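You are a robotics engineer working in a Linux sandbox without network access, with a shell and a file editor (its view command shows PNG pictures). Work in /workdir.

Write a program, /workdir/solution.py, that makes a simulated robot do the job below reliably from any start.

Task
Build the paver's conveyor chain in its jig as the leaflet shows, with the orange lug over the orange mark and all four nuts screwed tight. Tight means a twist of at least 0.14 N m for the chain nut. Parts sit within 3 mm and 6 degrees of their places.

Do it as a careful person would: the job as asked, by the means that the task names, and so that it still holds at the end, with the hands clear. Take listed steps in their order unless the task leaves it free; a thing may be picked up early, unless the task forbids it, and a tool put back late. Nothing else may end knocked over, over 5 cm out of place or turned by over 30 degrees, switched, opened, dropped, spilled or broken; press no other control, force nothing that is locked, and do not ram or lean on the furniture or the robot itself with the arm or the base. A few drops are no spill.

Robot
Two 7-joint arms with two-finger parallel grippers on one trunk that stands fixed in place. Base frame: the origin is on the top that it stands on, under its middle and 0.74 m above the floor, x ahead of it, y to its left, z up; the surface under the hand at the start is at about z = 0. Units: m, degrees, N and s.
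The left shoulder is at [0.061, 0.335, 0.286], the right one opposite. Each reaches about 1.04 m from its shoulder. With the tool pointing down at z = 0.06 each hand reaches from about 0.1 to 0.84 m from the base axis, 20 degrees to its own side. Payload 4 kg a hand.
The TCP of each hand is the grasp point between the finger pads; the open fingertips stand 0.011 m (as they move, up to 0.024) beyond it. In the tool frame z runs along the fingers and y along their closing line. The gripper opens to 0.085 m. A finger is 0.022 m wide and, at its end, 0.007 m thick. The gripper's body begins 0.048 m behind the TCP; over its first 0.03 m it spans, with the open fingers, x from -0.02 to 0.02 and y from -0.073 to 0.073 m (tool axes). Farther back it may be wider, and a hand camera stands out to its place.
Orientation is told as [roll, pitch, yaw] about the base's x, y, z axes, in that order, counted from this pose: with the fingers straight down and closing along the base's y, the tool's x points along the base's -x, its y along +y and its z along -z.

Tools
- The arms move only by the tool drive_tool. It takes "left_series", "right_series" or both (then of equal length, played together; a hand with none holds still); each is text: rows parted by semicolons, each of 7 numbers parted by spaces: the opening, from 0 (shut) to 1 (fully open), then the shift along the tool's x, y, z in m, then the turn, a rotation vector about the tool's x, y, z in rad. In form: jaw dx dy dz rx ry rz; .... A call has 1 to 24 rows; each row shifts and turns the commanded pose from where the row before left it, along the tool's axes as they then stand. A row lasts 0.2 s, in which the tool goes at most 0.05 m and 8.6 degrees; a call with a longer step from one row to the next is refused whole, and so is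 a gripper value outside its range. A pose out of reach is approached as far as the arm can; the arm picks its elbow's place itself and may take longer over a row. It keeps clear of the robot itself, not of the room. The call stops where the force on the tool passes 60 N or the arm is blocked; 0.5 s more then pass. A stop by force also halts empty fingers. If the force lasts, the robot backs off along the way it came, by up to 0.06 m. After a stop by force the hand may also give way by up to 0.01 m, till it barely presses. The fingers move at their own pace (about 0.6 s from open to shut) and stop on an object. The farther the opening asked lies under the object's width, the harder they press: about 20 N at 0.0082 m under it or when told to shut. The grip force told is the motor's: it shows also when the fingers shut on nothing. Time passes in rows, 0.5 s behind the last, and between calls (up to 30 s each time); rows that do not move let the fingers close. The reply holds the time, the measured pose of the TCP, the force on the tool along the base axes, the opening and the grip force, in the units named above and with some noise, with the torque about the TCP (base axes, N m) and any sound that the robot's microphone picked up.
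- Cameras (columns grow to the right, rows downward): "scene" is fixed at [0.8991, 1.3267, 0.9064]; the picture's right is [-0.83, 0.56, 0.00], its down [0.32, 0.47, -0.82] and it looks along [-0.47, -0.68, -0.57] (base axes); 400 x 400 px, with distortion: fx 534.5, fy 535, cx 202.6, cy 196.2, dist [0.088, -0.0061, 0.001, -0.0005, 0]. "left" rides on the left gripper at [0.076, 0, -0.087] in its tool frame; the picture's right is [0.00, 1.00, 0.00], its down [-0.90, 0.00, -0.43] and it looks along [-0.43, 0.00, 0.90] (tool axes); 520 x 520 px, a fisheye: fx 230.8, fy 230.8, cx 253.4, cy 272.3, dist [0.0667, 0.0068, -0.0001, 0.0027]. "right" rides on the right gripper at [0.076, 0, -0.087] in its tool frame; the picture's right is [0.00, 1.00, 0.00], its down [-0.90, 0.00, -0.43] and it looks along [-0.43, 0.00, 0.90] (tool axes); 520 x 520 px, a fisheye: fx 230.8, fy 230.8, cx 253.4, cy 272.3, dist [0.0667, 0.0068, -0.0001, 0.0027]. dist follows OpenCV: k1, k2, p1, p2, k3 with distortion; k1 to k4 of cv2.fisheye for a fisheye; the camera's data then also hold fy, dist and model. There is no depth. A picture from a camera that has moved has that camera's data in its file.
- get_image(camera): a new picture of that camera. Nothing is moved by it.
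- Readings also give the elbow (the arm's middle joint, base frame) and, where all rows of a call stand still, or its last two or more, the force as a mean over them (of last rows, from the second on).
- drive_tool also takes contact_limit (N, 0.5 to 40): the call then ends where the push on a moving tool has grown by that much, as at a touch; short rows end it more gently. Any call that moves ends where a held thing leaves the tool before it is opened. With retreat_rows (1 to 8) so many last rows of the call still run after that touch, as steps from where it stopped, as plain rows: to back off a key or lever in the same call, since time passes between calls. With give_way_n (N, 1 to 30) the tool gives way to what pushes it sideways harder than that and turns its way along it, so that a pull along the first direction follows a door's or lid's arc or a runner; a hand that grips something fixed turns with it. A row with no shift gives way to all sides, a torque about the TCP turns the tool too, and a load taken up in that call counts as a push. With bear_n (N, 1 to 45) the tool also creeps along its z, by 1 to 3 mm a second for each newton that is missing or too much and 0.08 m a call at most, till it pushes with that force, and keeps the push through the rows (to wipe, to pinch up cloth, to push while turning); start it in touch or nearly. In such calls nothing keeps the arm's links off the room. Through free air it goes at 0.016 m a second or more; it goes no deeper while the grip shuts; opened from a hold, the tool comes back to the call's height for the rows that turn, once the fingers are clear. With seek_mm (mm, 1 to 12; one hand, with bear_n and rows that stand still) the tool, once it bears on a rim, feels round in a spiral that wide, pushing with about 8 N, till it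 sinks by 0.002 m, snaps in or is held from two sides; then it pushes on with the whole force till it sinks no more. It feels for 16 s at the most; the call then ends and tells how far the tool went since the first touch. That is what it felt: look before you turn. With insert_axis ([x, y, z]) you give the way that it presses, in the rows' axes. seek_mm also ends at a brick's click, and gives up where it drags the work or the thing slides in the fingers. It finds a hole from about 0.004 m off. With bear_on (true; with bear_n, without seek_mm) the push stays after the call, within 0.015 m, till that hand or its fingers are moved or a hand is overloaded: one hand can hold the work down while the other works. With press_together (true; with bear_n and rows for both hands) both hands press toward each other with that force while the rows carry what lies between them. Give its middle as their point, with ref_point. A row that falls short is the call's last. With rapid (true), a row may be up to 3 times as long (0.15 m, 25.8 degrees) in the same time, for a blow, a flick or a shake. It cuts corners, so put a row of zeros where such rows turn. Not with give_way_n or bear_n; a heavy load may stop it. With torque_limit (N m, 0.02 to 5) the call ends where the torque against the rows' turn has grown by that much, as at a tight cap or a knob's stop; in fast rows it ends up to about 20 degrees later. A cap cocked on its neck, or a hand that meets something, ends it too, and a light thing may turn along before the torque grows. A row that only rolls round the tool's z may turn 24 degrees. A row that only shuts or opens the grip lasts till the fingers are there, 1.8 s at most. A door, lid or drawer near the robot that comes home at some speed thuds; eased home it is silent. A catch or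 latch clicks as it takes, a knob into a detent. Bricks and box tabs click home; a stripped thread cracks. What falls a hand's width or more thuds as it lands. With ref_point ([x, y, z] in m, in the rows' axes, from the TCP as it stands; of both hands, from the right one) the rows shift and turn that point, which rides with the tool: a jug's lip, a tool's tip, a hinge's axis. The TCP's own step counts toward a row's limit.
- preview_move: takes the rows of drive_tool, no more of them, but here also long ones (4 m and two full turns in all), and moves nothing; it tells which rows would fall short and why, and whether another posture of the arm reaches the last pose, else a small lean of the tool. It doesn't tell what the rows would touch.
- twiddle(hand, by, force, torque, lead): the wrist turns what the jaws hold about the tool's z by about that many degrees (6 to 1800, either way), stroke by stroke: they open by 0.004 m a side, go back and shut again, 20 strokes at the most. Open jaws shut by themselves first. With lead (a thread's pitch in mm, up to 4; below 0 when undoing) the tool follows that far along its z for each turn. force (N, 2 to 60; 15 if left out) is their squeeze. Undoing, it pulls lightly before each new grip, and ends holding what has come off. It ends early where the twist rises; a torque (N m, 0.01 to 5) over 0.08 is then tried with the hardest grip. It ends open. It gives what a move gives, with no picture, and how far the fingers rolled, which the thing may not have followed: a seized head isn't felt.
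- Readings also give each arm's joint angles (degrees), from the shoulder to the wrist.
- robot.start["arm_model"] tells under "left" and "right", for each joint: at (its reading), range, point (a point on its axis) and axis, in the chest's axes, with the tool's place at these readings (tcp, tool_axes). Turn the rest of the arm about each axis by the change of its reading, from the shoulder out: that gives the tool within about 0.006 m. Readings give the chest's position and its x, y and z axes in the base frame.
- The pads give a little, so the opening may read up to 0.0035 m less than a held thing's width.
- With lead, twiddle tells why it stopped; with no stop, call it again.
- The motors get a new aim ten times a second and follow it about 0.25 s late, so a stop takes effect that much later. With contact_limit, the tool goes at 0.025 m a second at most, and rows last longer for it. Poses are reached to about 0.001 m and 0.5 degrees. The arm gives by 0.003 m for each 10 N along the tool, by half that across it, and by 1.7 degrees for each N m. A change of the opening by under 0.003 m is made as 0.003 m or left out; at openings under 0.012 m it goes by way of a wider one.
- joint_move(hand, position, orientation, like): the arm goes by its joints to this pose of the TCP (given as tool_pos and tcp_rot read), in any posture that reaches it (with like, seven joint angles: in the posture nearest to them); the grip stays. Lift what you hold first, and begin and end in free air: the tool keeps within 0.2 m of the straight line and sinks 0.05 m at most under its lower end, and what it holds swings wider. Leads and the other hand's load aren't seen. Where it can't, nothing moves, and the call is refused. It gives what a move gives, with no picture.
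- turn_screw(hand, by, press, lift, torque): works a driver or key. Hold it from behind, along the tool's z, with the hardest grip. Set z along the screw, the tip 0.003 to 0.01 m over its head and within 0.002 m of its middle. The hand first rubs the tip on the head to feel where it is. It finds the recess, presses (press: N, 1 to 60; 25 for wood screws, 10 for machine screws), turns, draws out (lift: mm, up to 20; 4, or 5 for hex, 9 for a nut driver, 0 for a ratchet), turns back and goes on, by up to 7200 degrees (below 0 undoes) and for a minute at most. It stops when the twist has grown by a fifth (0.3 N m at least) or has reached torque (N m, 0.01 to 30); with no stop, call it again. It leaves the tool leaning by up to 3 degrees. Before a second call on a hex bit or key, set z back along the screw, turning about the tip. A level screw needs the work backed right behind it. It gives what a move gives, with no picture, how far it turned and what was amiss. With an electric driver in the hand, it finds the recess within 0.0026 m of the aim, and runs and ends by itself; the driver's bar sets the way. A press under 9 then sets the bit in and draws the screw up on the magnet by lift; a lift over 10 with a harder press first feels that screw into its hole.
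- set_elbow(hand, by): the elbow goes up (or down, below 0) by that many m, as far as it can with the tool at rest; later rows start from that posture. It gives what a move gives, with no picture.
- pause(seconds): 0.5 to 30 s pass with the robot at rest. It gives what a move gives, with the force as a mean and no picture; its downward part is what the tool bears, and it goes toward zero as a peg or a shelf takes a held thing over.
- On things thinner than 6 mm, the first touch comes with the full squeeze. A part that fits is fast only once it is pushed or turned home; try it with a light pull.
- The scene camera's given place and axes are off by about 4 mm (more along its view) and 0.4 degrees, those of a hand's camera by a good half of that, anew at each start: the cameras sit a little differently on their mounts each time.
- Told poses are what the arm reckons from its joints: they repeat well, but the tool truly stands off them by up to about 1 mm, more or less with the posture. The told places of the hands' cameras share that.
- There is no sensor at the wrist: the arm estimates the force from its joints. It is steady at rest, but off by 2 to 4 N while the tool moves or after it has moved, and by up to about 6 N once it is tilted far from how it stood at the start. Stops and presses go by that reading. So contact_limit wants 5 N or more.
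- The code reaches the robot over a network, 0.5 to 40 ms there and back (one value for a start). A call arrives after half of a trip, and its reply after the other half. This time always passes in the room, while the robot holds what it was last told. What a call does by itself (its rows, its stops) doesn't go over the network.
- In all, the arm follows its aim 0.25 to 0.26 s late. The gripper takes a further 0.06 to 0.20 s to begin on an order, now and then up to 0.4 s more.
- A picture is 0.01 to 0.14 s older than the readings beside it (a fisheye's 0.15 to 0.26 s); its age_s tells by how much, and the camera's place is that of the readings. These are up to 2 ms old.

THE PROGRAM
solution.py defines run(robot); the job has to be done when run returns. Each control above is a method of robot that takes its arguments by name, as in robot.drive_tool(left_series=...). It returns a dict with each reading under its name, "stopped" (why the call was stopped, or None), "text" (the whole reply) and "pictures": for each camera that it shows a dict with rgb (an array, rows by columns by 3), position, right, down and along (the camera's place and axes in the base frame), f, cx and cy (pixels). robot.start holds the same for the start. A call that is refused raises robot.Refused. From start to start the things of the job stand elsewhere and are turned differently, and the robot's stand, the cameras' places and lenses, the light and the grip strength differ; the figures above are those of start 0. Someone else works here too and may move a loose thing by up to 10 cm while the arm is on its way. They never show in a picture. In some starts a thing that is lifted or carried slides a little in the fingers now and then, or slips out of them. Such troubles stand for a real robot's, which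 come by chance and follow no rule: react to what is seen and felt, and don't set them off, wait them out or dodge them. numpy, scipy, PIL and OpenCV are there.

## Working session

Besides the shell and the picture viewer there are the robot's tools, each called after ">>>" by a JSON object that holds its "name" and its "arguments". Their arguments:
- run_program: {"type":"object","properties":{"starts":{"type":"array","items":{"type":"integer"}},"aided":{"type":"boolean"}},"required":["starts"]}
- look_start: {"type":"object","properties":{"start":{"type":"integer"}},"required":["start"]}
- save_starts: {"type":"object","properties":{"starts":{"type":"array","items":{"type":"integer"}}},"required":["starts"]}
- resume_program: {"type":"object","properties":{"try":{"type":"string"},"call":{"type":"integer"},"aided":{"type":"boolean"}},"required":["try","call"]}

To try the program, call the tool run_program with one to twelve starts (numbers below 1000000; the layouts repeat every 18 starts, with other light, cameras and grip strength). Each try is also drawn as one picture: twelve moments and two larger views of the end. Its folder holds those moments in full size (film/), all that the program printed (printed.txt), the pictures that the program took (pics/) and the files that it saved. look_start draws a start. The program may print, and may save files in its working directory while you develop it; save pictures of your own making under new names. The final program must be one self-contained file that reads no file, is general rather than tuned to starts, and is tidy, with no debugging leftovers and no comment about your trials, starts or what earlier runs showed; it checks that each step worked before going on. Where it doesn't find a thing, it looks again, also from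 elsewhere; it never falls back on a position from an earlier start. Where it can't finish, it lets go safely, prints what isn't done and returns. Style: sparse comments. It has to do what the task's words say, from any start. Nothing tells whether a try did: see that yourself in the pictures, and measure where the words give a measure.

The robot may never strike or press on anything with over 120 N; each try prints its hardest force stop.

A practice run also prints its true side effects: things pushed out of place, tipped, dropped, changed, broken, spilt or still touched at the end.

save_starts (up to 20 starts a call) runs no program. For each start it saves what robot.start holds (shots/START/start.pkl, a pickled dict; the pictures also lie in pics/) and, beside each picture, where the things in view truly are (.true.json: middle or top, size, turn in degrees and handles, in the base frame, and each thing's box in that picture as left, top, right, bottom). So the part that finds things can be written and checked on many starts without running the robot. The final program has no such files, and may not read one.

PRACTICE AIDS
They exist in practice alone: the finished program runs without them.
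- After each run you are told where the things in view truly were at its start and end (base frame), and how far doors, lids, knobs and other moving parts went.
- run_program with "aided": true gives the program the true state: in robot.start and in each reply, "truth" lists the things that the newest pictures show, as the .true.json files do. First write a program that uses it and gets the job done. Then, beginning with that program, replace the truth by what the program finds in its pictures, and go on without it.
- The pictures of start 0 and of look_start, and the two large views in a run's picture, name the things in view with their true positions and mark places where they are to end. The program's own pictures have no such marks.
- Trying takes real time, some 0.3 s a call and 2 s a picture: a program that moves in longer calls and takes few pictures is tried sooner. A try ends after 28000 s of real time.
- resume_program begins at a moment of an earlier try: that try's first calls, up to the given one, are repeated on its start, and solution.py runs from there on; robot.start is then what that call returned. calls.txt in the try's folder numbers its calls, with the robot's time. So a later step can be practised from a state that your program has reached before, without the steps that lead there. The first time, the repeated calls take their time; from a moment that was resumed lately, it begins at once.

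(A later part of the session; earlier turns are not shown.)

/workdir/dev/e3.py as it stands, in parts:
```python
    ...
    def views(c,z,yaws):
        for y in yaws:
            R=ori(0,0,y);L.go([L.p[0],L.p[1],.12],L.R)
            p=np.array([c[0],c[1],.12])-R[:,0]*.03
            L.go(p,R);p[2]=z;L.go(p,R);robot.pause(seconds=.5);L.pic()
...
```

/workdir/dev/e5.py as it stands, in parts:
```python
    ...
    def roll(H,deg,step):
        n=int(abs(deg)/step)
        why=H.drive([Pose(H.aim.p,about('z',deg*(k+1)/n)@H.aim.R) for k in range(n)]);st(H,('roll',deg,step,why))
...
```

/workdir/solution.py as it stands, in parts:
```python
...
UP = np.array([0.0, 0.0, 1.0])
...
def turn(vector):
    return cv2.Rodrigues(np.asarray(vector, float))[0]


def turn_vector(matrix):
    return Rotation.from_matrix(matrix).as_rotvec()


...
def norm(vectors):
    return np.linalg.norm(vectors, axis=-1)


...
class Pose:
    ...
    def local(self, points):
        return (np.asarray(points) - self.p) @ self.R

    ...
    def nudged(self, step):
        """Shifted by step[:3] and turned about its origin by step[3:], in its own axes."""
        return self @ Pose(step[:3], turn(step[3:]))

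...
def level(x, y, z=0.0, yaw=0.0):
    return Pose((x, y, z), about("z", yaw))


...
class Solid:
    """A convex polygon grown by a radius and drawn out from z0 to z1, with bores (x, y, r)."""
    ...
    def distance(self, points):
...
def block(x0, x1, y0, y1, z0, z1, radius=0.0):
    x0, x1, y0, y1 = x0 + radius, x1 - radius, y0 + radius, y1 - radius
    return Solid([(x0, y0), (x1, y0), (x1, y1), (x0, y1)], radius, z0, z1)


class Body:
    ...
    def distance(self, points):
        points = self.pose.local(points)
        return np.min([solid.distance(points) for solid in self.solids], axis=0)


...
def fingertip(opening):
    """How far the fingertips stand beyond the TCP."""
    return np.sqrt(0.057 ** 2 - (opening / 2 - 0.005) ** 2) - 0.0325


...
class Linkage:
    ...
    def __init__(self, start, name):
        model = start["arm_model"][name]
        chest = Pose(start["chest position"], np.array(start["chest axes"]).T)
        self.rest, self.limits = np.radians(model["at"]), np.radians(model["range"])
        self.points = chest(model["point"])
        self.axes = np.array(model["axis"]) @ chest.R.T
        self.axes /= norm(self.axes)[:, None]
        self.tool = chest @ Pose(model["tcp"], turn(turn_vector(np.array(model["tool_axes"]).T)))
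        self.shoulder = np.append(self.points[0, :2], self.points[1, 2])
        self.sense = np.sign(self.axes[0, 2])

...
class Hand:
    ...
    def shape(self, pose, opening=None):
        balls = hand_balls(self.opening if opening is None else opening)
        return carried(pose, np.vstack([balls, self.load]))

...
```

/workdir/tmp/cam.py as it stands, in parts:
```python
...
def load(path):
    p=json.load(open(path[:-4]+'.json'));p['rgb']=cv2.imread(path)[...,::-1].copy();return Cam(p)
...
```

View /workdir/tmp/a.png

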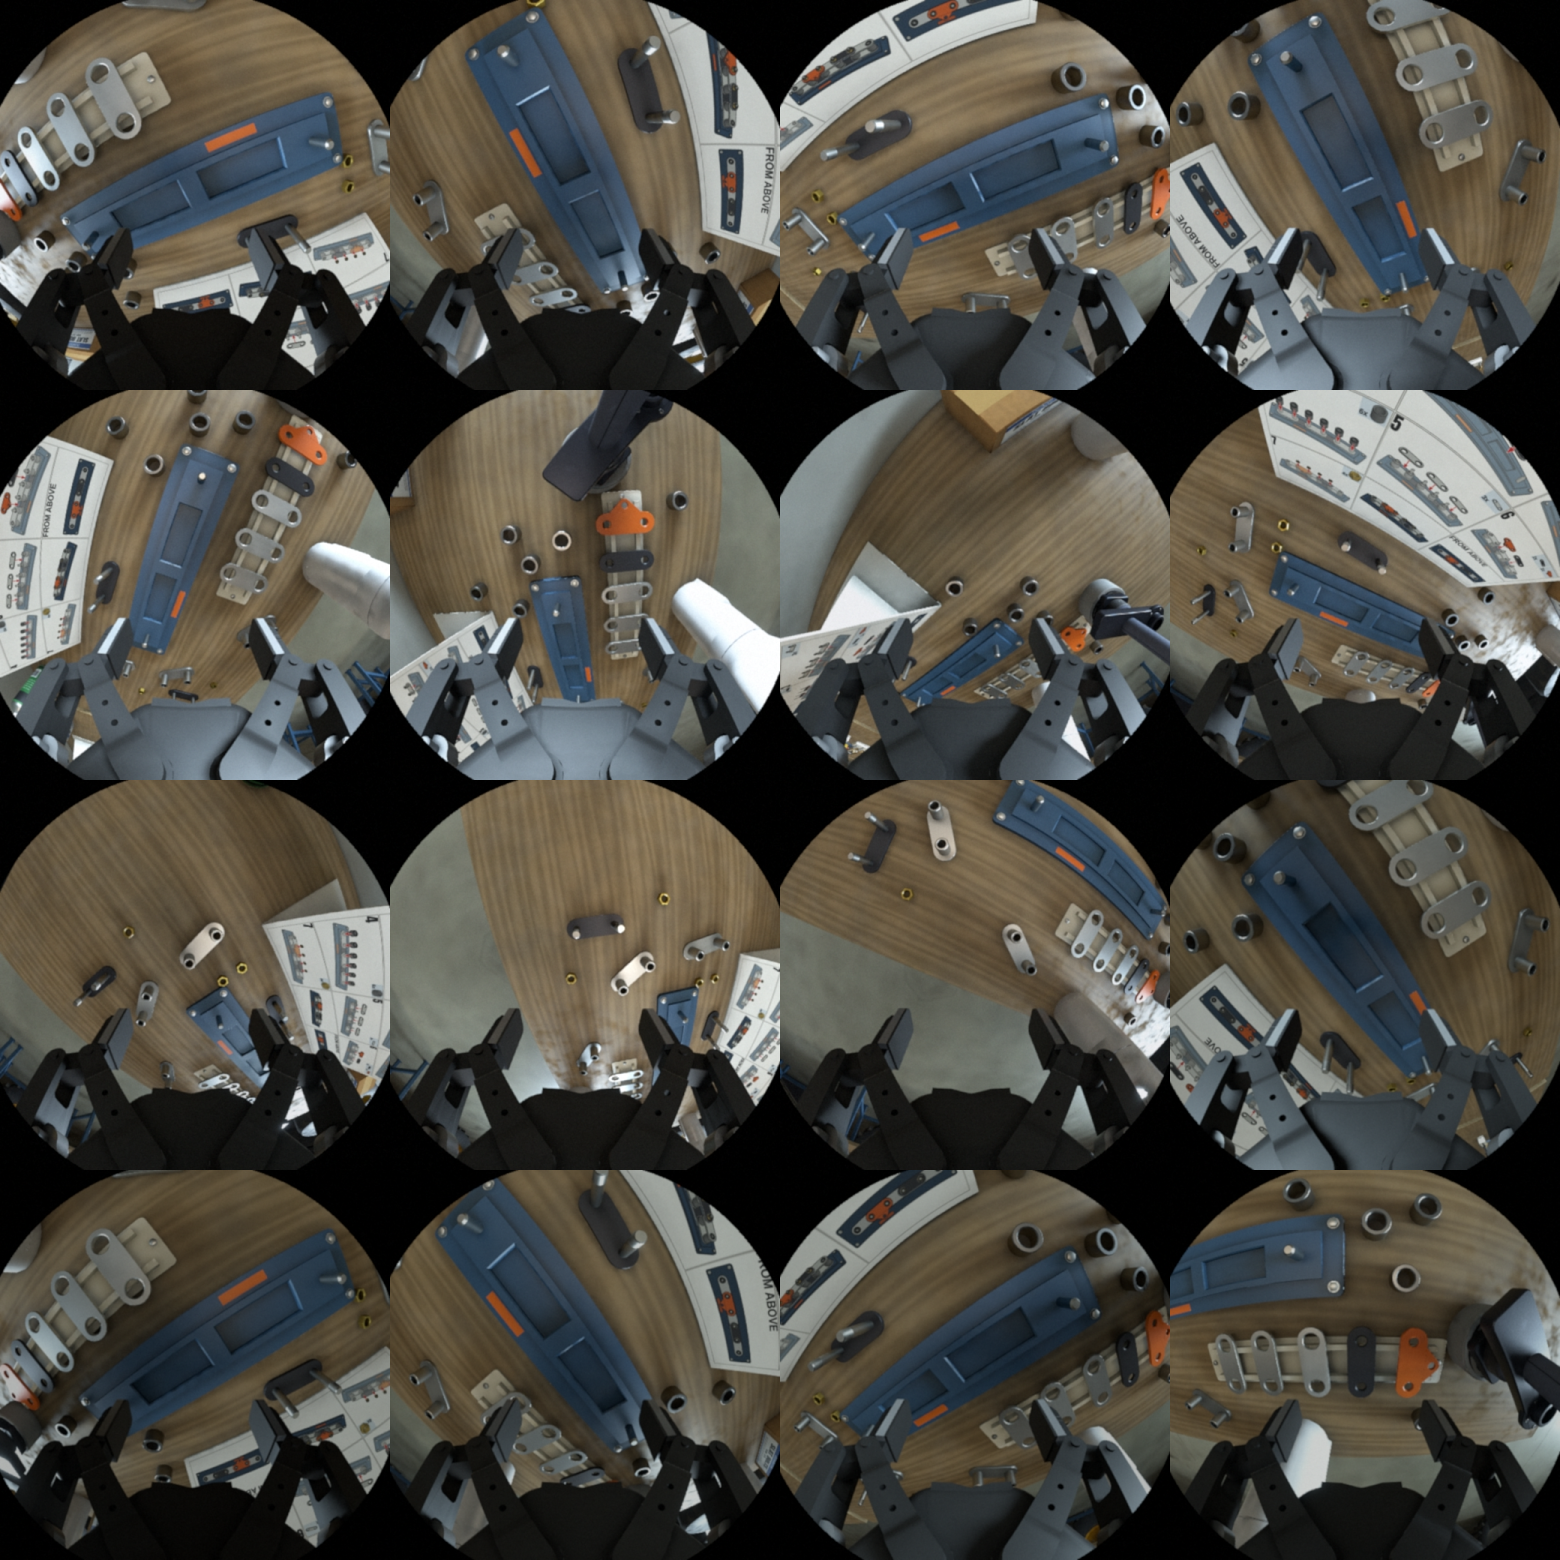

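```bash
cd /workdir && cat > src/20_vision.py <<'E'

# ---------------------------------------------------------------- seeing

class View:
    """One picture with its camera; a hand camera also knows where its own fingers are."""

    def __init__(self, picture, tool=None, opening=None, mount_error=np.zeros(6)):
        axes = np.array([picture["right"], picture["down"], picture["along"]], float).T
        self.told = Pose(picture["position"], turn(turn_vector(axes)))
        self.camera = self.told.nudged(mount_error)
        self.focal = np.array([picture["f"], picture.get("fy", picture["f"])], float)
        self.centre = np.array([picture["cx"], picture["cy"]], float)
        self.dist, self.fisheye = picture["dist"], picture.get("model") == "fisheye"
        self.tool = tool
        rgb = np.asarray(picture["rgb"], np.float32)
        self.size = np.array(rgb.shape[1::-1])
        self.frame, self.fingers = self.masks(rgb, opening)
        self.rgb = rgb / np.median(rgb[(self.frame > 0) & (self.fingers == 0)].mean(-1))
        red, green, blue = np.moveaxis(self.rgb, -1, 0)
        self.tones = np.dstack([(red + green + blue) / 3, 0.8 * (red - blue), green - (red + blue) / 2])

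    def masks(self, rgb, opening):
        frame, fingers = np.ones(rgb.shape[:2], np.uint8), np.zeros(rgb.shape[:2], np.uint8)
        if self.fisheye:
            lit = np.argwhere(cv2.blur(rgb.max(-1), (5, 5)) > 14)[:, ::-1]
            frame[:] = 0
            cv2.fillConvexPoly(frame, cv2.convexHull(lit.astype(np.int32)), 1)
        frame = cv2.erode(frame, np.ones((13, 13), np.uint8), borderValue=0)
        if self.tool is not None:
            for box in gripper_boxes(opening):
                grid = np.array(list(itertools.product(*[np.linspace(*span, 4) for span in box])))
                hull = cv2.convexHull(self.project(self.tool(grid)).astype(np.int32))
                cv2.fillConvexPoly(fingers, hull, 1)
        return frame, fingers

    def project(self, points):
        x, y, z = np.moveaxis(self.camera.local(points), -1, 0)
        k = self.dist
        if self.fisheye:
            radius = np.hypot(x, y) + 1e-12
            angle = np.minimum(np.arctan2(radius, z), 1.6)
            s = angle ** 2
            scale = angle * (1 + s * (k[0] + s * (k[1] + s * (k[2] + s * k[3])))) / radius
        else:
            z = np.maximum(z, 1e-3)
            s = np.minimum((x ** 2 + y ** 2) / z ** 2, 1.0)
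            scale = (1 + s * (k[0] + s * k[1])) / z
        return self.centre + self.focal * np.stack([x * scale, y * scale], -1)

    def pick(self, image, pixels, method=cv2.INTER_LINEAR):
        pixels = np.asarray(pixels, np.float32)
        flat = pixels if pixels.ndim == 3 else pixels[:, None]
        values = cv2.remap(image, flat[..., 0], flat[..., 1], method)
        return values if pixels.ndim == 3 else values[:, 0]

    def shows(self, points):
        pixels = self.project(points)
        shown = self.pick(self.frame, pixels, cv2.INTER_NEAREST) > 0
        if self.tool is not None:
            behind = self.tool.local(points)[..., 0] < 0.02
            shown &= ~(behind & (self.pick(self.fingers, pixels, cv2.INTER_NEAREST) > 0))
        return shown

    def colours(self, points):
        return self.pick(self.rgb, self.project(points))


def gripper_boxes(opening):
    """Boxes in the tool frame that cover the gripper as its camera sees it."""
    tip, half = fingertip(opening), opening / 2
    finger = [((-0.012, 0.012), (half - 0.001, half + 0.009), (tip - 0.04, tip + 0.0015)),
              ((-0.012, 0.012), (half, half + 0.016), (tip - 0.04, tip - 0.015)),
              ((-0.018, 0.021), (half - 0.001, half + 0.034), (tip - 0.06, tip - 0.036)),
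              ((-0.018, 0.021), (0.7 * half, 0.075), (-0.07, tip - 0.055)),
              ((-0.018, 0.024), (0.0, 0.08), (-0.11, -0.05))]
    return finger + [(x, (-y[1], -y[0]), z) for x, y, z in finger]


def arc(centre, radius, first, last, spacing):
    count = max(int(round(radius * (last - first) / spacing)), 0)
    angles = first + (np.arange(count) + 0.5) * (last - first) / max(count, 1)
    outward = np.column_stack([np.cos(angles), np.sin(angles)])
    return centre + radius * outward, outward


def rims(solid, spacing):
    """Points and outward normals round a solid's outline and its bores."""
    if len(solid.corners) == 1:
        pieces = [arc(solid.corners[0], solid.radius, 0, 2 * np.pi, spacing)]
    else:
        facing = np.arctan2(-solid.sides[:, 0], solid.sides[:, 1])
        pieces = []
        for corner, side, before, angle in zip(solid.corners, solid.sides, np.roll(facing, 1), facing):
            pieces.append(arc(corner, solid.radius, before, before + (angle - before) % (2 * np.pi), spacing))
            count = max(int(norm(side) / spacing), 1)
            outward = np.tile([np.cos(angle), np.sin(angle)], (count, 1))
            along = (np.arange(count)[:, None] + 0.5) / count
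            pieces.append((corner + along * side + solid.radius * outward, outward))
    for x, y, r in solid.bores:
        points, outward = arc((x, y), r, 0, 2 * np.pi, spacing)
        pieces.append((points, -outward))
    return [np.vstack(column) for column in zip(*pieces)]


def contours(solid, eye, spacing):
    """A solid's edges and flanks from an eye: points, directions, points just outside."""
    def lifted(flat, z):
        return np.column_stack([flat, np.broadcast_to(z, len(flat))])

    flat, outward = rims(solid, spacing)
    along = lifted(outward[:, ::-1] * (-1, 1), 0)
    if solid.z0 == solid.z1:
        return [(lifted(flat, solid.z0), along, lifted(flat, solid.z0 + 0.001))]
    bevel = solid.chamfer / 2
    pieces = [(lifted(flat - bevel * outward, z), along, lifted(flat + 3e-4 * outward, z + inward))
              for z, inward in ((solid.z1 - bevel, -3e-4), (solid.z0, 3e-4))]
    if len(solid.corners) == 1:
        sight = eye[:2] - solid.corners[0]
        if norm(sight) > 2 * solid.radius:
            spread = np.arccos(solid.radius / norm(sight))
            heights = np.arange(solid.z0 + 0.003, solid.z1 - 0.002, 1.5 * spacing)
            for angle in np.arctan2(sight[1], sight[0]) + np.array([-spread, spread]):
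                outward = np.tile([np.cos(angle), np.sin(angle)], (len(heights), 1))
                flat = solid.corners[0] + solid.radius * outward
                pieces.append((lifted(flat, heights), np.tile(UP, (len(heights), 1)),
                               lifted(flat + 3e-4 * outward, heights)))
    return pieces


def unhidden(points, eye, bodies):
    sight = (eye - points) / norm(eye - points)[:, None]
    steps = np.concatenate([[0, 0.001, 0.002, 0.004], np.arange(0.007, 0.095, 0.004)])
    clear = np.ones(len(points), bool)
    for body in bodies:
        samples = body.pose.local(points[:, None] + steps[:, None] * sight[:, None])
        for solid in body.solids:
            low = np.append(solid.corners.min(0) - solid.radius, solid.z0)
            high = np.append(solid.corners.max(0) + solid.radius, solid.z1)
            near = ((samples > low) & (samples < high)).all(-1)
            if near.any():
                clear[np.nonzero(near)[0][solid.distance(samples[near]) < -1e-4]] = False
    return clear


def visible_edges(view, body, others=(), spacing=0.002):
    """The body's edge points that the view can show, and their directions, in the body's frame."""
    eye = body.pose.local(view.camera.p)
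    pieces = [piece for solid in body.solids for piece in contours(solid, eye, spacing)]
    points, along, outside = (np.vstack(column) for column in zip(*pieces))
    seen = view.shows(body.pose(points)) & unhidden(body.pose(outside), view.camera.p, [body, *others])
    return points[seen], along[seen]


def edge_strength(view, pixels, normals, offsets):
    """Contrast across the normals at each offset (px) along them."""
    def tones(shift):
        return view.pick(view.tones, pixels[:, None] + (offsets + shift)[:, None] * normals[:, None])
    before, after = tones(-0.8), tones(0.8)
    return norm(after - before) / (0.5 + (before[..., 0] + after[..., 0]) / 4)


def across(view, points, along):
    pixels = view.project(points)
    tangent = view.project(points + 1e-4 * along) - pixels
    return pixels, tangent[..., ::-1] * (-1, 1) / (norm(tangent)[..., None] + 1e-9)


def match_edges(view, points, along, window):
    """For each edge point: the offset (px) of a picture edge, its weight, and px per m of shift."""
    pixels, normals = across(view, points, along)
    offsets = np.arange(-window - 0.5, window + 0.6, 0.5)
    strength = edge_strength(view, pixels, normals, offsets)
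    left, middle, right = strength[:, :-2], strength[:, 1:-1], strength[:, 2:]
    merit = np.sqrt(middle) * np.exp(-0.5 * (offsets[1:-1] / window) ** 2)
    merit = merit * ((middle >= left) & (middle > right))
    best = np.arange(len(points)), merit.argmax(1)
    bend = np.minimum(left[best] - 2 * middle[best] + right[best], -1e-6)
    offset = offsets[best[1] + 1] + np.clip(0.25 * (left[best] - right[best]) / bend, -0.25, 0.25)
    weight = np.clip((middle[best] - 0.04) / 0.12, 0, 1) * (merit[best] > 0)
    slopes = [((view.project(points + 1e-4 * axis) - pixels) * normals).sum(-1) for axis in np.eye(3)]
    return offset, weight, np.column_stack(slopes) / 1e-4


def leverage(pose, points, slopes):
    """How each edge offset changes with a nudge of the pose that carries the points."""
    slopes = slopes @ pose.R
    return np.hstack([slopes, np.cross(pose.local(points), slopes)])


def robust_step(jacobian, offsets, weights, scale, spread, so_far):
    """Least squares that discounts outliers and keeps so_far + step within about the spread."""
    step, prior = np.zeros(len(spread)), 1 / np.asarray(spread, float) ** 2
    for softness in (3, 1.5, 1, 1):
        w = weights / (1 + ((offsets - jacobian @ step) / (softness * scale)) ** 2) ** 2
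        step = np.linalg.solve(jacobian.T @ (w[:, None] * jacobian) + np.diag(prior),
                               jacobian.T @ (w * offsets) - prior * so_far)
    return step


def fit(views, body, freedom, others=(), windows=(4, 2.5, 1.5, 1.5), spacing=0.002):
    """Moves a body onto the picture edges; returns its pose and the share of its edges found.

    freedom holds the spread allowed for shifts along and turns about the base axes.
    """
    pose, so_far = body.pose, np.zeros(6)
    spread = np.maximum(freedom, 1e-7)
    for index, window in enumerate(windows):
        if index in (0, 2):
            edges = [(view, *visible_edges(view, Body(body.solids, pose), others, spacing)) for view in views]
            edges = [edge for edge in edges if len(edge[1]) > 8]
            if not edges:
                return pose, 0.0
        found = [(pose(points), *match_edges(view, pose(points), along @ pose.R.T, window))
                 for view, points, along in edges]
        points, offsets, weights, slopes = (np.concatenate(column) for column in zip(*found))
        jacobian = leverage(Pose(pose.p), points, slopes)
        step = robust_step(jacobian, offsets, weights, 0.5 * window, spread, so_far)
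        pose, so_far = Pose(pose.p + step[:3], turn(step[3:]) @ pose.R), so_far + step
    return pose, float(np.mean(weights * (np.abs(offsets - jacobian @ step) < 1.0)))


def calibrate(views, body):
    """Finds the camera's mounting error and the body's place on the bench from several views."""
    pose, mount, moved = body.pose, np.zeros(6), np.zeros(6)
    spread = [0.01] * 3 + [0.02] * 3 + [0.05, 0.05, 1e-7, 1e-7, 1e-7, 0.1]
    for window in (10, 8, 5, 3, 2, 1.5, 1.5):
        found = []
        for view in views:
            points, along = visible_edges(view, Body(body.solids, pose), spacing=0.004)
            offsets, weights, slopes = match_edges(view, pose(points), along @ pose.R.T, window)
            jacobian = [-leverage(view.camera, pose(points), slopes), leverage(pose, pose(points), slopes)]
            found.append((np.hstack(jacobian), offsets, weights))
        jacobian, offsets, weights = (np.concatenate(column) for column in zip(*found))
        step = robust_step(jacobian, offsets, weights, 0.5 * window, spread, np.append(mount, moved))
        mount, moved, pose = mount + step[:6], moved + step[6:], pose.nudged(step[6:])
        for view in views:
            view.camera = view.told.nudged(mount)
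    return mount, pose, float(np.mean(weights * (np.abs(offsets) < 1.0)))

E
cat > src/15_parts.py <<'E'

# ---------------------------------------------------------------- the parts

PITCH, PLATE = 0.064, 0.006
HOLES = [(-PITCH / 2, 0), (PITCH / 2, 0)]
BASE_TOP, DECK_TOP = 0.008, 0.014


def plate(bore=None):
    return Solid(HOLES, 0.018, 0, PLATE, [(x, y, bore) for x, y in HOLES] if bore else [])


SHAPES = {
    "pin link": [plate()] + [Solid(hole, 0.006, PLATE, 0.064, chamfer=0.001) for hole in HOLES],
    "bushed link": [plate(0.0067)] + [Solid(hole, 0.01, PLATE, 0.038, [(*hole, 0.0067)]) for hole in HOLES],
    "roller": [Solid((0, 0), 0.016, 0, 0.025, [(0, 0, 0.0108)])],
    "inner bar": [plate(0.0108)],
    "outer bar": [plate(0.007)],
    "lug bar": [plate(0.007), Solid([(-0.016, 0.013), (0.016, 0.013), (0, 0.031)], 0.009, 0, PLATE,
                                    [(0, 0.029, 0.005)])],
    "nut": [Solid([(0.01097 * np.cos(a), 0.01097 * np.sin(a)) for a in np.arange(6) * np.pi / 3],
                  0, 0, 0.011, [(0, 0, 0.0065)])],
}
MARK = block(0.034, 0.094, 0.0345, 0.0455, BASE_TOP, BASE_TOP)
POSTS = [Solid((side * 2.5 * PITCH, 0), 0.006, DECK_TOP, 0.048, chamfer=0.001) for side in (-1, 1)]
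JIG = [block(-0.21, 0.21, -0.05, 0.05, 0, BASE_TOP, 0.008), MARK, *POSTS,
       block(-0.19, 0.19, -0.029, 0.029, BASE_TOP, DECK_TOP),
       *[block(x - 0.053, x + 0.053, -0.02, 0.02, DECK_TOP, DECK_TOP) for x in (-PITCH, PITCH)]]

E
cat > build.sh <<'E'
#!/bin/bash
# usage: build.sh [extra files]  -> solution.py ; also tmp/sol.py for offline tests
cd /workdir; cat src/[0-9]*.py "$@" > solution.py; cat src/[0-9]*.py > tmp/sol.py
E
chmod +x build.sh; ./build.sh
cat > tmp/util.py <<'E'
import sys,pickle,time;sys.path.insert(0,'/workdir/tmp')
from sol import *
np.set_printoptions(precision=2,suppress=True,linewidth=160)
def views_of(run,mount=None):
    log=pickle.load(open(f'/workdir/runs/{run}/log.pkl','rb'))
    out=[]
    for l in log:
        v=View(l[4],Pose(l[1],l[2]),l[3],mount[l[0]] if mount else np.zeros(6));v.hand=l[0];v.raw=l[4]['rgb'];out.append(v)
    return out
def draw(view,bodies,k=2,centre=None,hw=None,others=None,mask=False,spacing=.002):
    im=view.raw[...,::-1].copy()
    if mask:
        for m,c in((view.fingers,(0,0,255)),(view.frame,(255,0,0))):
            cv2.drawContours(im,cv2.findContours(m,cv2.RETR_LIST,cv2.CHAIN_APPROX_NONE)[0],-1,c,1)
    if centre is None: c=np.array([260,260.]);hw=260
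    else: c=view.project(np.array(centre))
    n=int(2*hw*k)
    im=cv2.warpAffine(im,np.array([[k,0,n/2-c[0]*k],[0,k,n/2-c[1]*k]]),(n,n),flags=cv2.INTER_CUBIC)
    for b in bodies:
        pts,_=visible_edges(view,b,[o for o in (others if others is not None else bodies) if o is not b],spacing)
        if len(pts)==0:continue
        for p in (view.project(b.pose(pts))-c)*k+n/2: cv2.circle(im,(int(p[0]*8),int(p[1]*8)),6,(0,255,0),-1,cv2.LINE_AA,3)
    return im
def sheet(ims,cols,path='/workdir/tmp/a.png'):
    ims=list(ims)
    while len(ims)%cols: ims.append(np.zeros_like(ims[0]))
    cv2.imwrite(path,np.vstack([np.hstack(ims[r:r+cols]) for r in range(0,len(ims),cols)]))
E
python3 - <<'E'
import sys;sys.path.insert(0,'tmp')
from util import *
ims=[]
for s in(1,4,13):
    V=views_of(f'007_start{s}')
    for vs in(V[:4],V[11:15]):
        t=time.time();m,p,sup=calibrate(vs,Body(JIG,level(.3465,.2137,0,45)))
        print(s,m[:3]*1e3,np.degrees(m[3:]),p.p*1e3,round(p.yaw,2),round(sup,2),round(time.time()-t,2))
        for v in vs:
            q,su=fit([v],Body(JIG,p),[.01,.01,.01,0,0,.1],spacing=.004);print('    ',(q.p-p.p)*1e3,round(q.yaw-p.yaw,2),round(su,2))
    ims.append(draw(V[11+s%4],[Body(JIG,p)],1.5,mask=True,spacing=.004))
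ims.append(draw(V[12+1],[Body(JIG,p)],1.5,mask=True,spacing=.004))
sheet(ims,2)
E
```

```text
1 [-0.27  0.93 -0.46] [-0.37  0.26  0.09] [349.16 215.47  -0.  ] 44.92 0.78 0.29
     [0.12 0.24 0.38] 0.03 0.8
     [-0.05  0.14 -0.14] -0.06 0.72
     [-0.06 -0.16  0.41] 0.04 0.83
     [ 0.07 -0.03 -0.23] -0.06 0.74
1 [ 0.44 -1.87  6.22] [-0.11 -0.11  0.05] [350.18 216.13   0.  ] 45.04 0.7 0.29
     [-0.05  0.08  0.34] 0.01 0.65
     [-0.02 -0.04 -0.06] -0.02 0.73
     [-0.09 -0.14 -0.08] 0.05 0.67
     [ 0.13  0.11 -0.14] -0.0 0.75
4 [-1.    0.71  0.43] [-0.06  0.1   0.07] [351.4  214.77  -0.  ] 44.91 0.77 0.29
     [0.19 0.34 0.43] 0.01 0.78
     [-0.04  0.16 -0.11] -0.03 0.72
     [-0.12 -0.08  0.02] 0.05 0.85
     [-0.02 -0.19 -0.24] -0.07 0.71
4 [0.75 2.84 5.02] [-0.    0.17 -0.14] [350.11 215.21   0.  ] 45.19 0.61 0.29
     [-0.    0.08  0.27] 0.08 0.59
     [-0.23 -0.17 -0.  ] -0.0 0.62
     [ 0.26  0.11 -0.16] 0.01 0.59
     [0.38 0.43 0.04] -0.03 0.66
13 [0.23 0.31 1.46] [-0.34 -0.15  0.08] [349.98 216.75   0.  ] 44.73 0.69 0.29
     [0.   0.19 0.36] 0.05 0.67
     [-0.03  0.11 -0.21] -0.08 0.66
     [-0.07  0.02 -0.11] 0.02 0.71
     [ 0.03 -0.02  0.06] -0.01 0.68
13 [-0.46  0.88  5.42] [0.12 0.2  0.06] [350.   215.84  -0.  ] 44.78 0.64 0.29
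     [-0.14  0.01  0.4 ] 0.04 0.61
     [-0.04 -0.06 -0.06] 0.02 0.66
     [-0.07 -0.08 -0.29] 0.01 0.59
     [ 0.35  0.35 -0.27] -0.04 0.73
```

View /workdir/tmp/a.png

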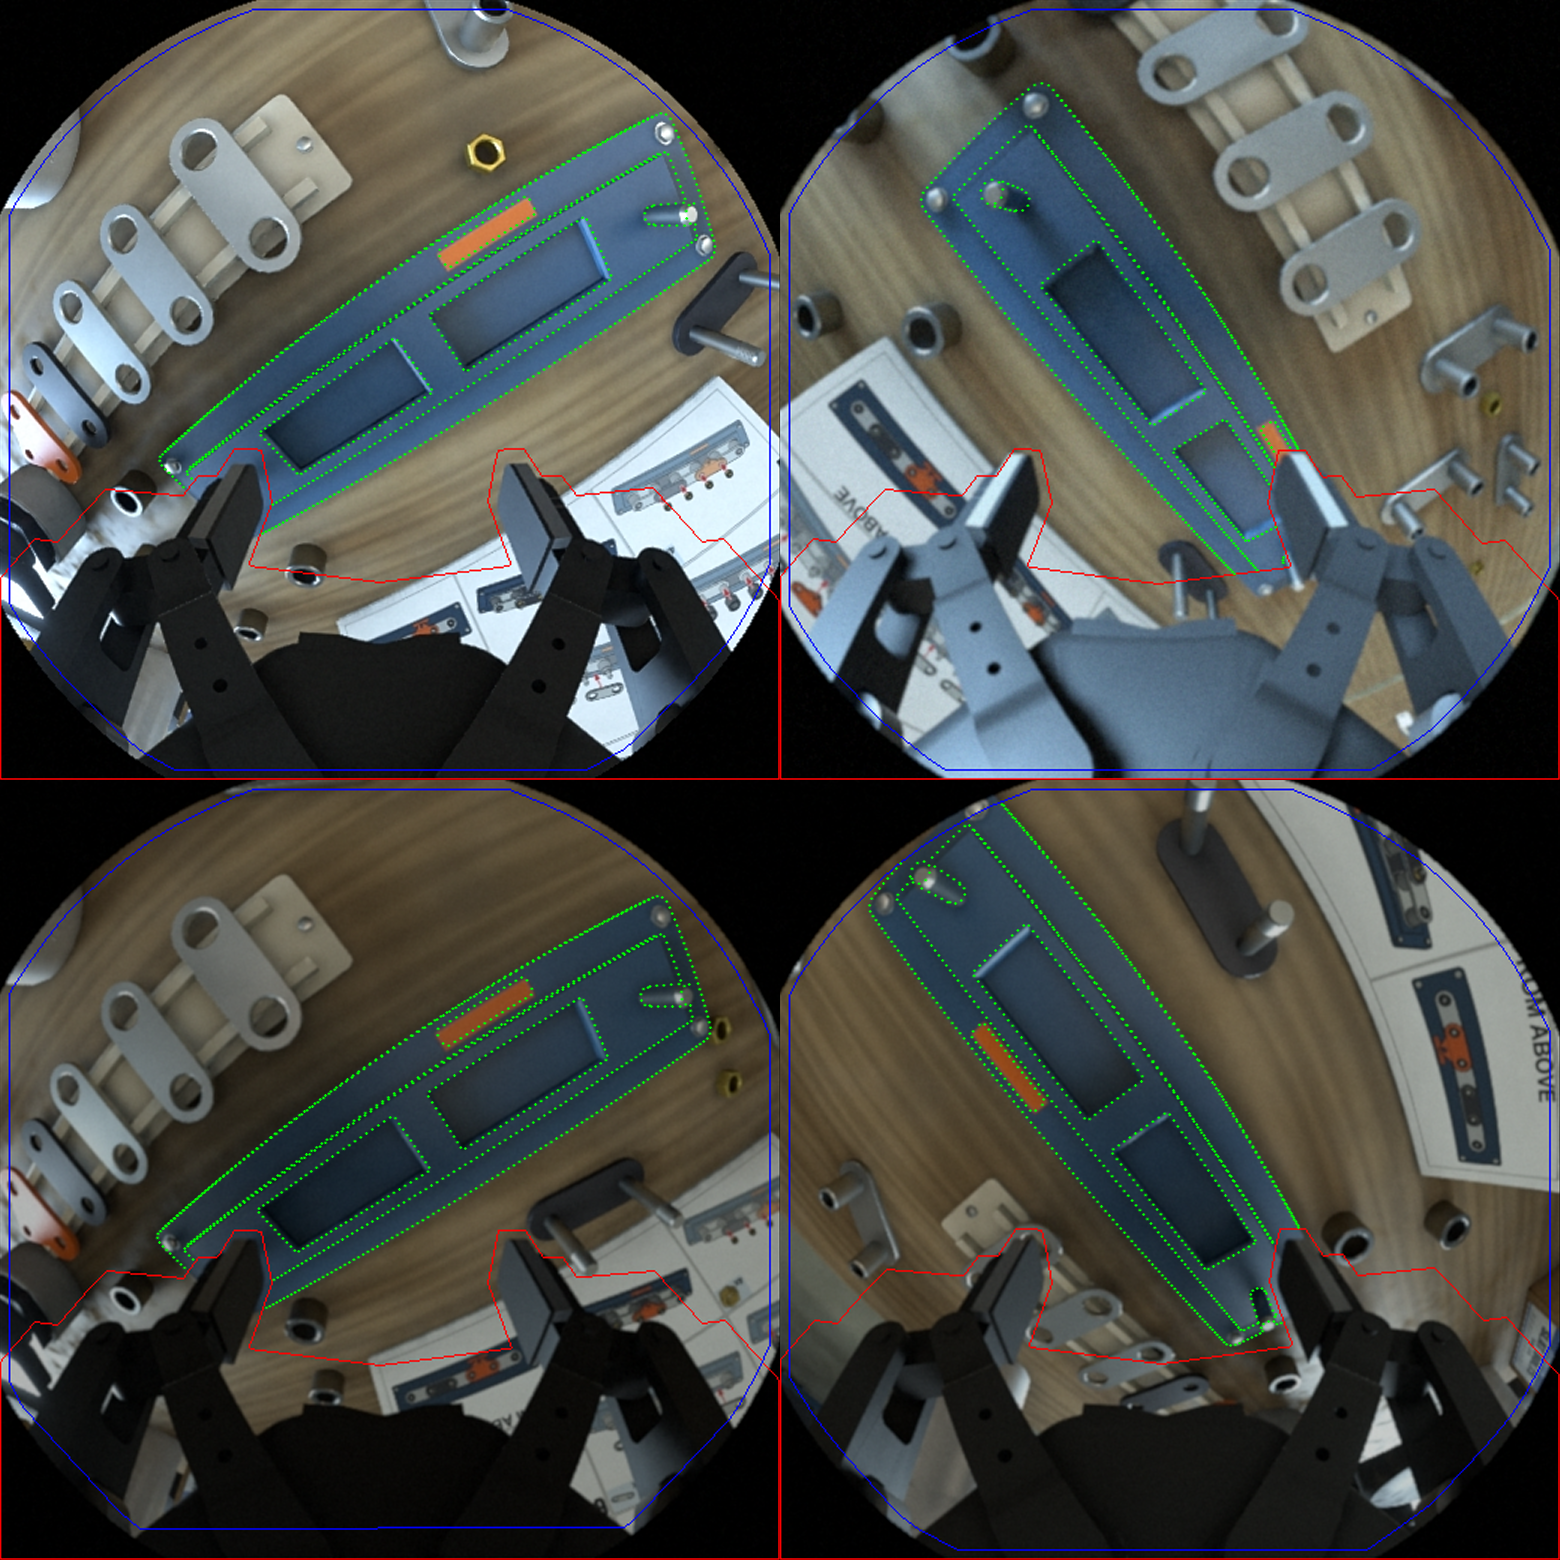

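```bash
cd /workdir && python3 - <<'E'
import sys;sys.path.insert(0,'tmp')
from util import *
from scipy.optimize import least_squares
def jig(d):
    return [block(-d[0],d[0],-d[1],d[1],0,d[2],.008),block(d[3],d[4],d[5],d[6],d[2],d[2]),
     *[Solid((s*d[7],0),.006,d[8],d[9],chamfer=.001) for s in(-1,1)],block(-d[10],d[10],-d[11],d[11],d[2],d[8]),
     *[block(x-d[12],x+d[12],-d[13],d[13],d[8],d[8]) for x in(-d[14],d[14])]]
names='L W zb m0 m1 m2 m3 post zd zp dl dw pl pw pc'.split()
d=np.array([.21,.05,.008,.034,.094,.0345,.0455,.16,.014,.048,.19,.029,.053,.02,.064])
sets=[]
for s in(1,4,13):
    V=views_of(f'007_start{s}')
    for vs,ex in((V[:4],V[4:8]),(V[11:15],V[15:])):
        m,p,sup=calibrate(vs,Body(JIG,level(.3465,.2137,0,45)))
        for v in ex:v.camera=v.told.nudged(m)
        sets.append([vs+ex,m,p])
def raw(sol,eye):
    P=[];A=[];O=[]
    for s0,s in zip(JIG,sol):
        pieces=contours(s0,eye,.003)
        for pts,al,out in pieces:
            q=pts.copy()
            c0=s0.corners.mean(0);c=s.corners.mean(0)
            h0=(s0.corners.max(0)-c0)+s0.radius;h=(s.corners.max(0)-c)+s.radius
            q[:,:2]=c+(pts[:,:2]-c0)*h/h0
            q[:,2]=s.z0+(pts[:,2]-s0.z0)*((s.z1-s.z0)/(s0.z1-s0.z0) if s0.z1>s0.z0 else 0)
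            P.append(q);A.append(al);O.append(out)
    return np.vstack(P),np.vstack(A),np.vstack(O)
for it in range(5):
    rows=[];n=len(d)+9*len(sets)
    for k,(vs,m,p) in enumerate(sets):
        for v in vs:
            eye=p.local(v.camera.p);P,A,O=raw(jig(d),eye)
            ok=v.shows(p(P))&unhidden(p(O),v.camera.p,[Body(JIG,p)])
            if ok.sum()<10:continue
            off,w,sl=match_edges(v,p(P[ok]),A[ok]@p.R.T,2)
            J=np.zeros((ok.sum(),n))
            for i in range(len(d)):
                e=d.copy();e[i]+=1e-4;J[:,i]=(((raw(jig(e),eye)[0]-P)[ok]@p.R.T)*sl).sum(1)/1e-4
            J[:,len(d)+9*k:len(d)+9*k+6]=-leverage(v.camera,p(P[ok]),sl)
            J[:,len(d)+9*k+6:len(d)+9*k+9]=leverage(p,p(P[ok]),sl)[:,[0,1,5]]
            rows.append((J,off,w))
    J,off,w=(np.concatenate(c) for c in zip(*rows))
    st=robust_step(J,off,w,.7,np.full(n,.02),np.zeros(n))
    d+=st[:len(d)]
    for k,s in enumerate(sets):
        x=st[len(d)+9*k:][:9];s[1]=s[1]+x[:6];s[2]=s[2].nudged(np.array([x[6],x[7],0,0,0,x[8]]))
        for v in s[0]:v.camera=v.told.nudged(s[1])
print(dict(zip(names,np.round(d*1e3,2).tolist())))
ims=[]
for vs,m,p in sets:
    print(m[:3]*1e3,np.degrees(m[3:]),p.p*1e3,round(p.yaw,2))
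    v=vs[2];tip=.011
    for sg in(1,-1):
        ims.append(draw(v,[Body([block(-.011,.011,sg*.0462-.0036,sg*.0462+.0036,tip-.0375,tip)],v.tool)],4,v.tool((0,sg*.045,-.005)),48))
    v.fingers[:]=0;ims=ims[:-2]
    for sg in(1,-1):
        ims.append(draw(v,[Body([block(-.011,.011,sg*.0462-.0036,sg*.0462+.0036,tip-.0375,tip)],v.tool)],4,v.tool((0,sg*.045,-.005)),48))
sheet(ims,4)
E
```

```text
{'L': 210.23, 'W': 50.2, 'zb': 7.59, 'm0': 33.09, 'm1': 93.98, 'm2': 32.83, 'm3': 44.45, 'post': 158.99, 'zd': 13.9, 'zp': 49.75, 'dl': 185.39, 'dw': 27.93, 'pl': 52.36, 'pw': 20.28, 'pc': 63.56}
[-0.45  1.92  0.58] [-0.13  0.26 -0.08] [349.07 215.5   -0.  ] 45.14
[ 0.88 -1.64  6.47] [ 0.01 -0.18 -0.05] [350.   216.14   0.  ] 45.13
[-1.3   1.08  1.35] [ 0.02  0.17 -0.11] [351.27 214.82  -0.  ] 45.15
[0.87 1.78 4.91] [-0.18  0.15 -0.07] [350.13 215.23   0.  ] 45.12
[-0.2   0.6   2.08] [-0.25 -0.06 -0.12] [349.94 216.84   0.  ] 44.99
[-0.48  0.13  5.31] [ 0.01  0.25 -0.13] [349.9  215.95  -0.  ] 45.01
```

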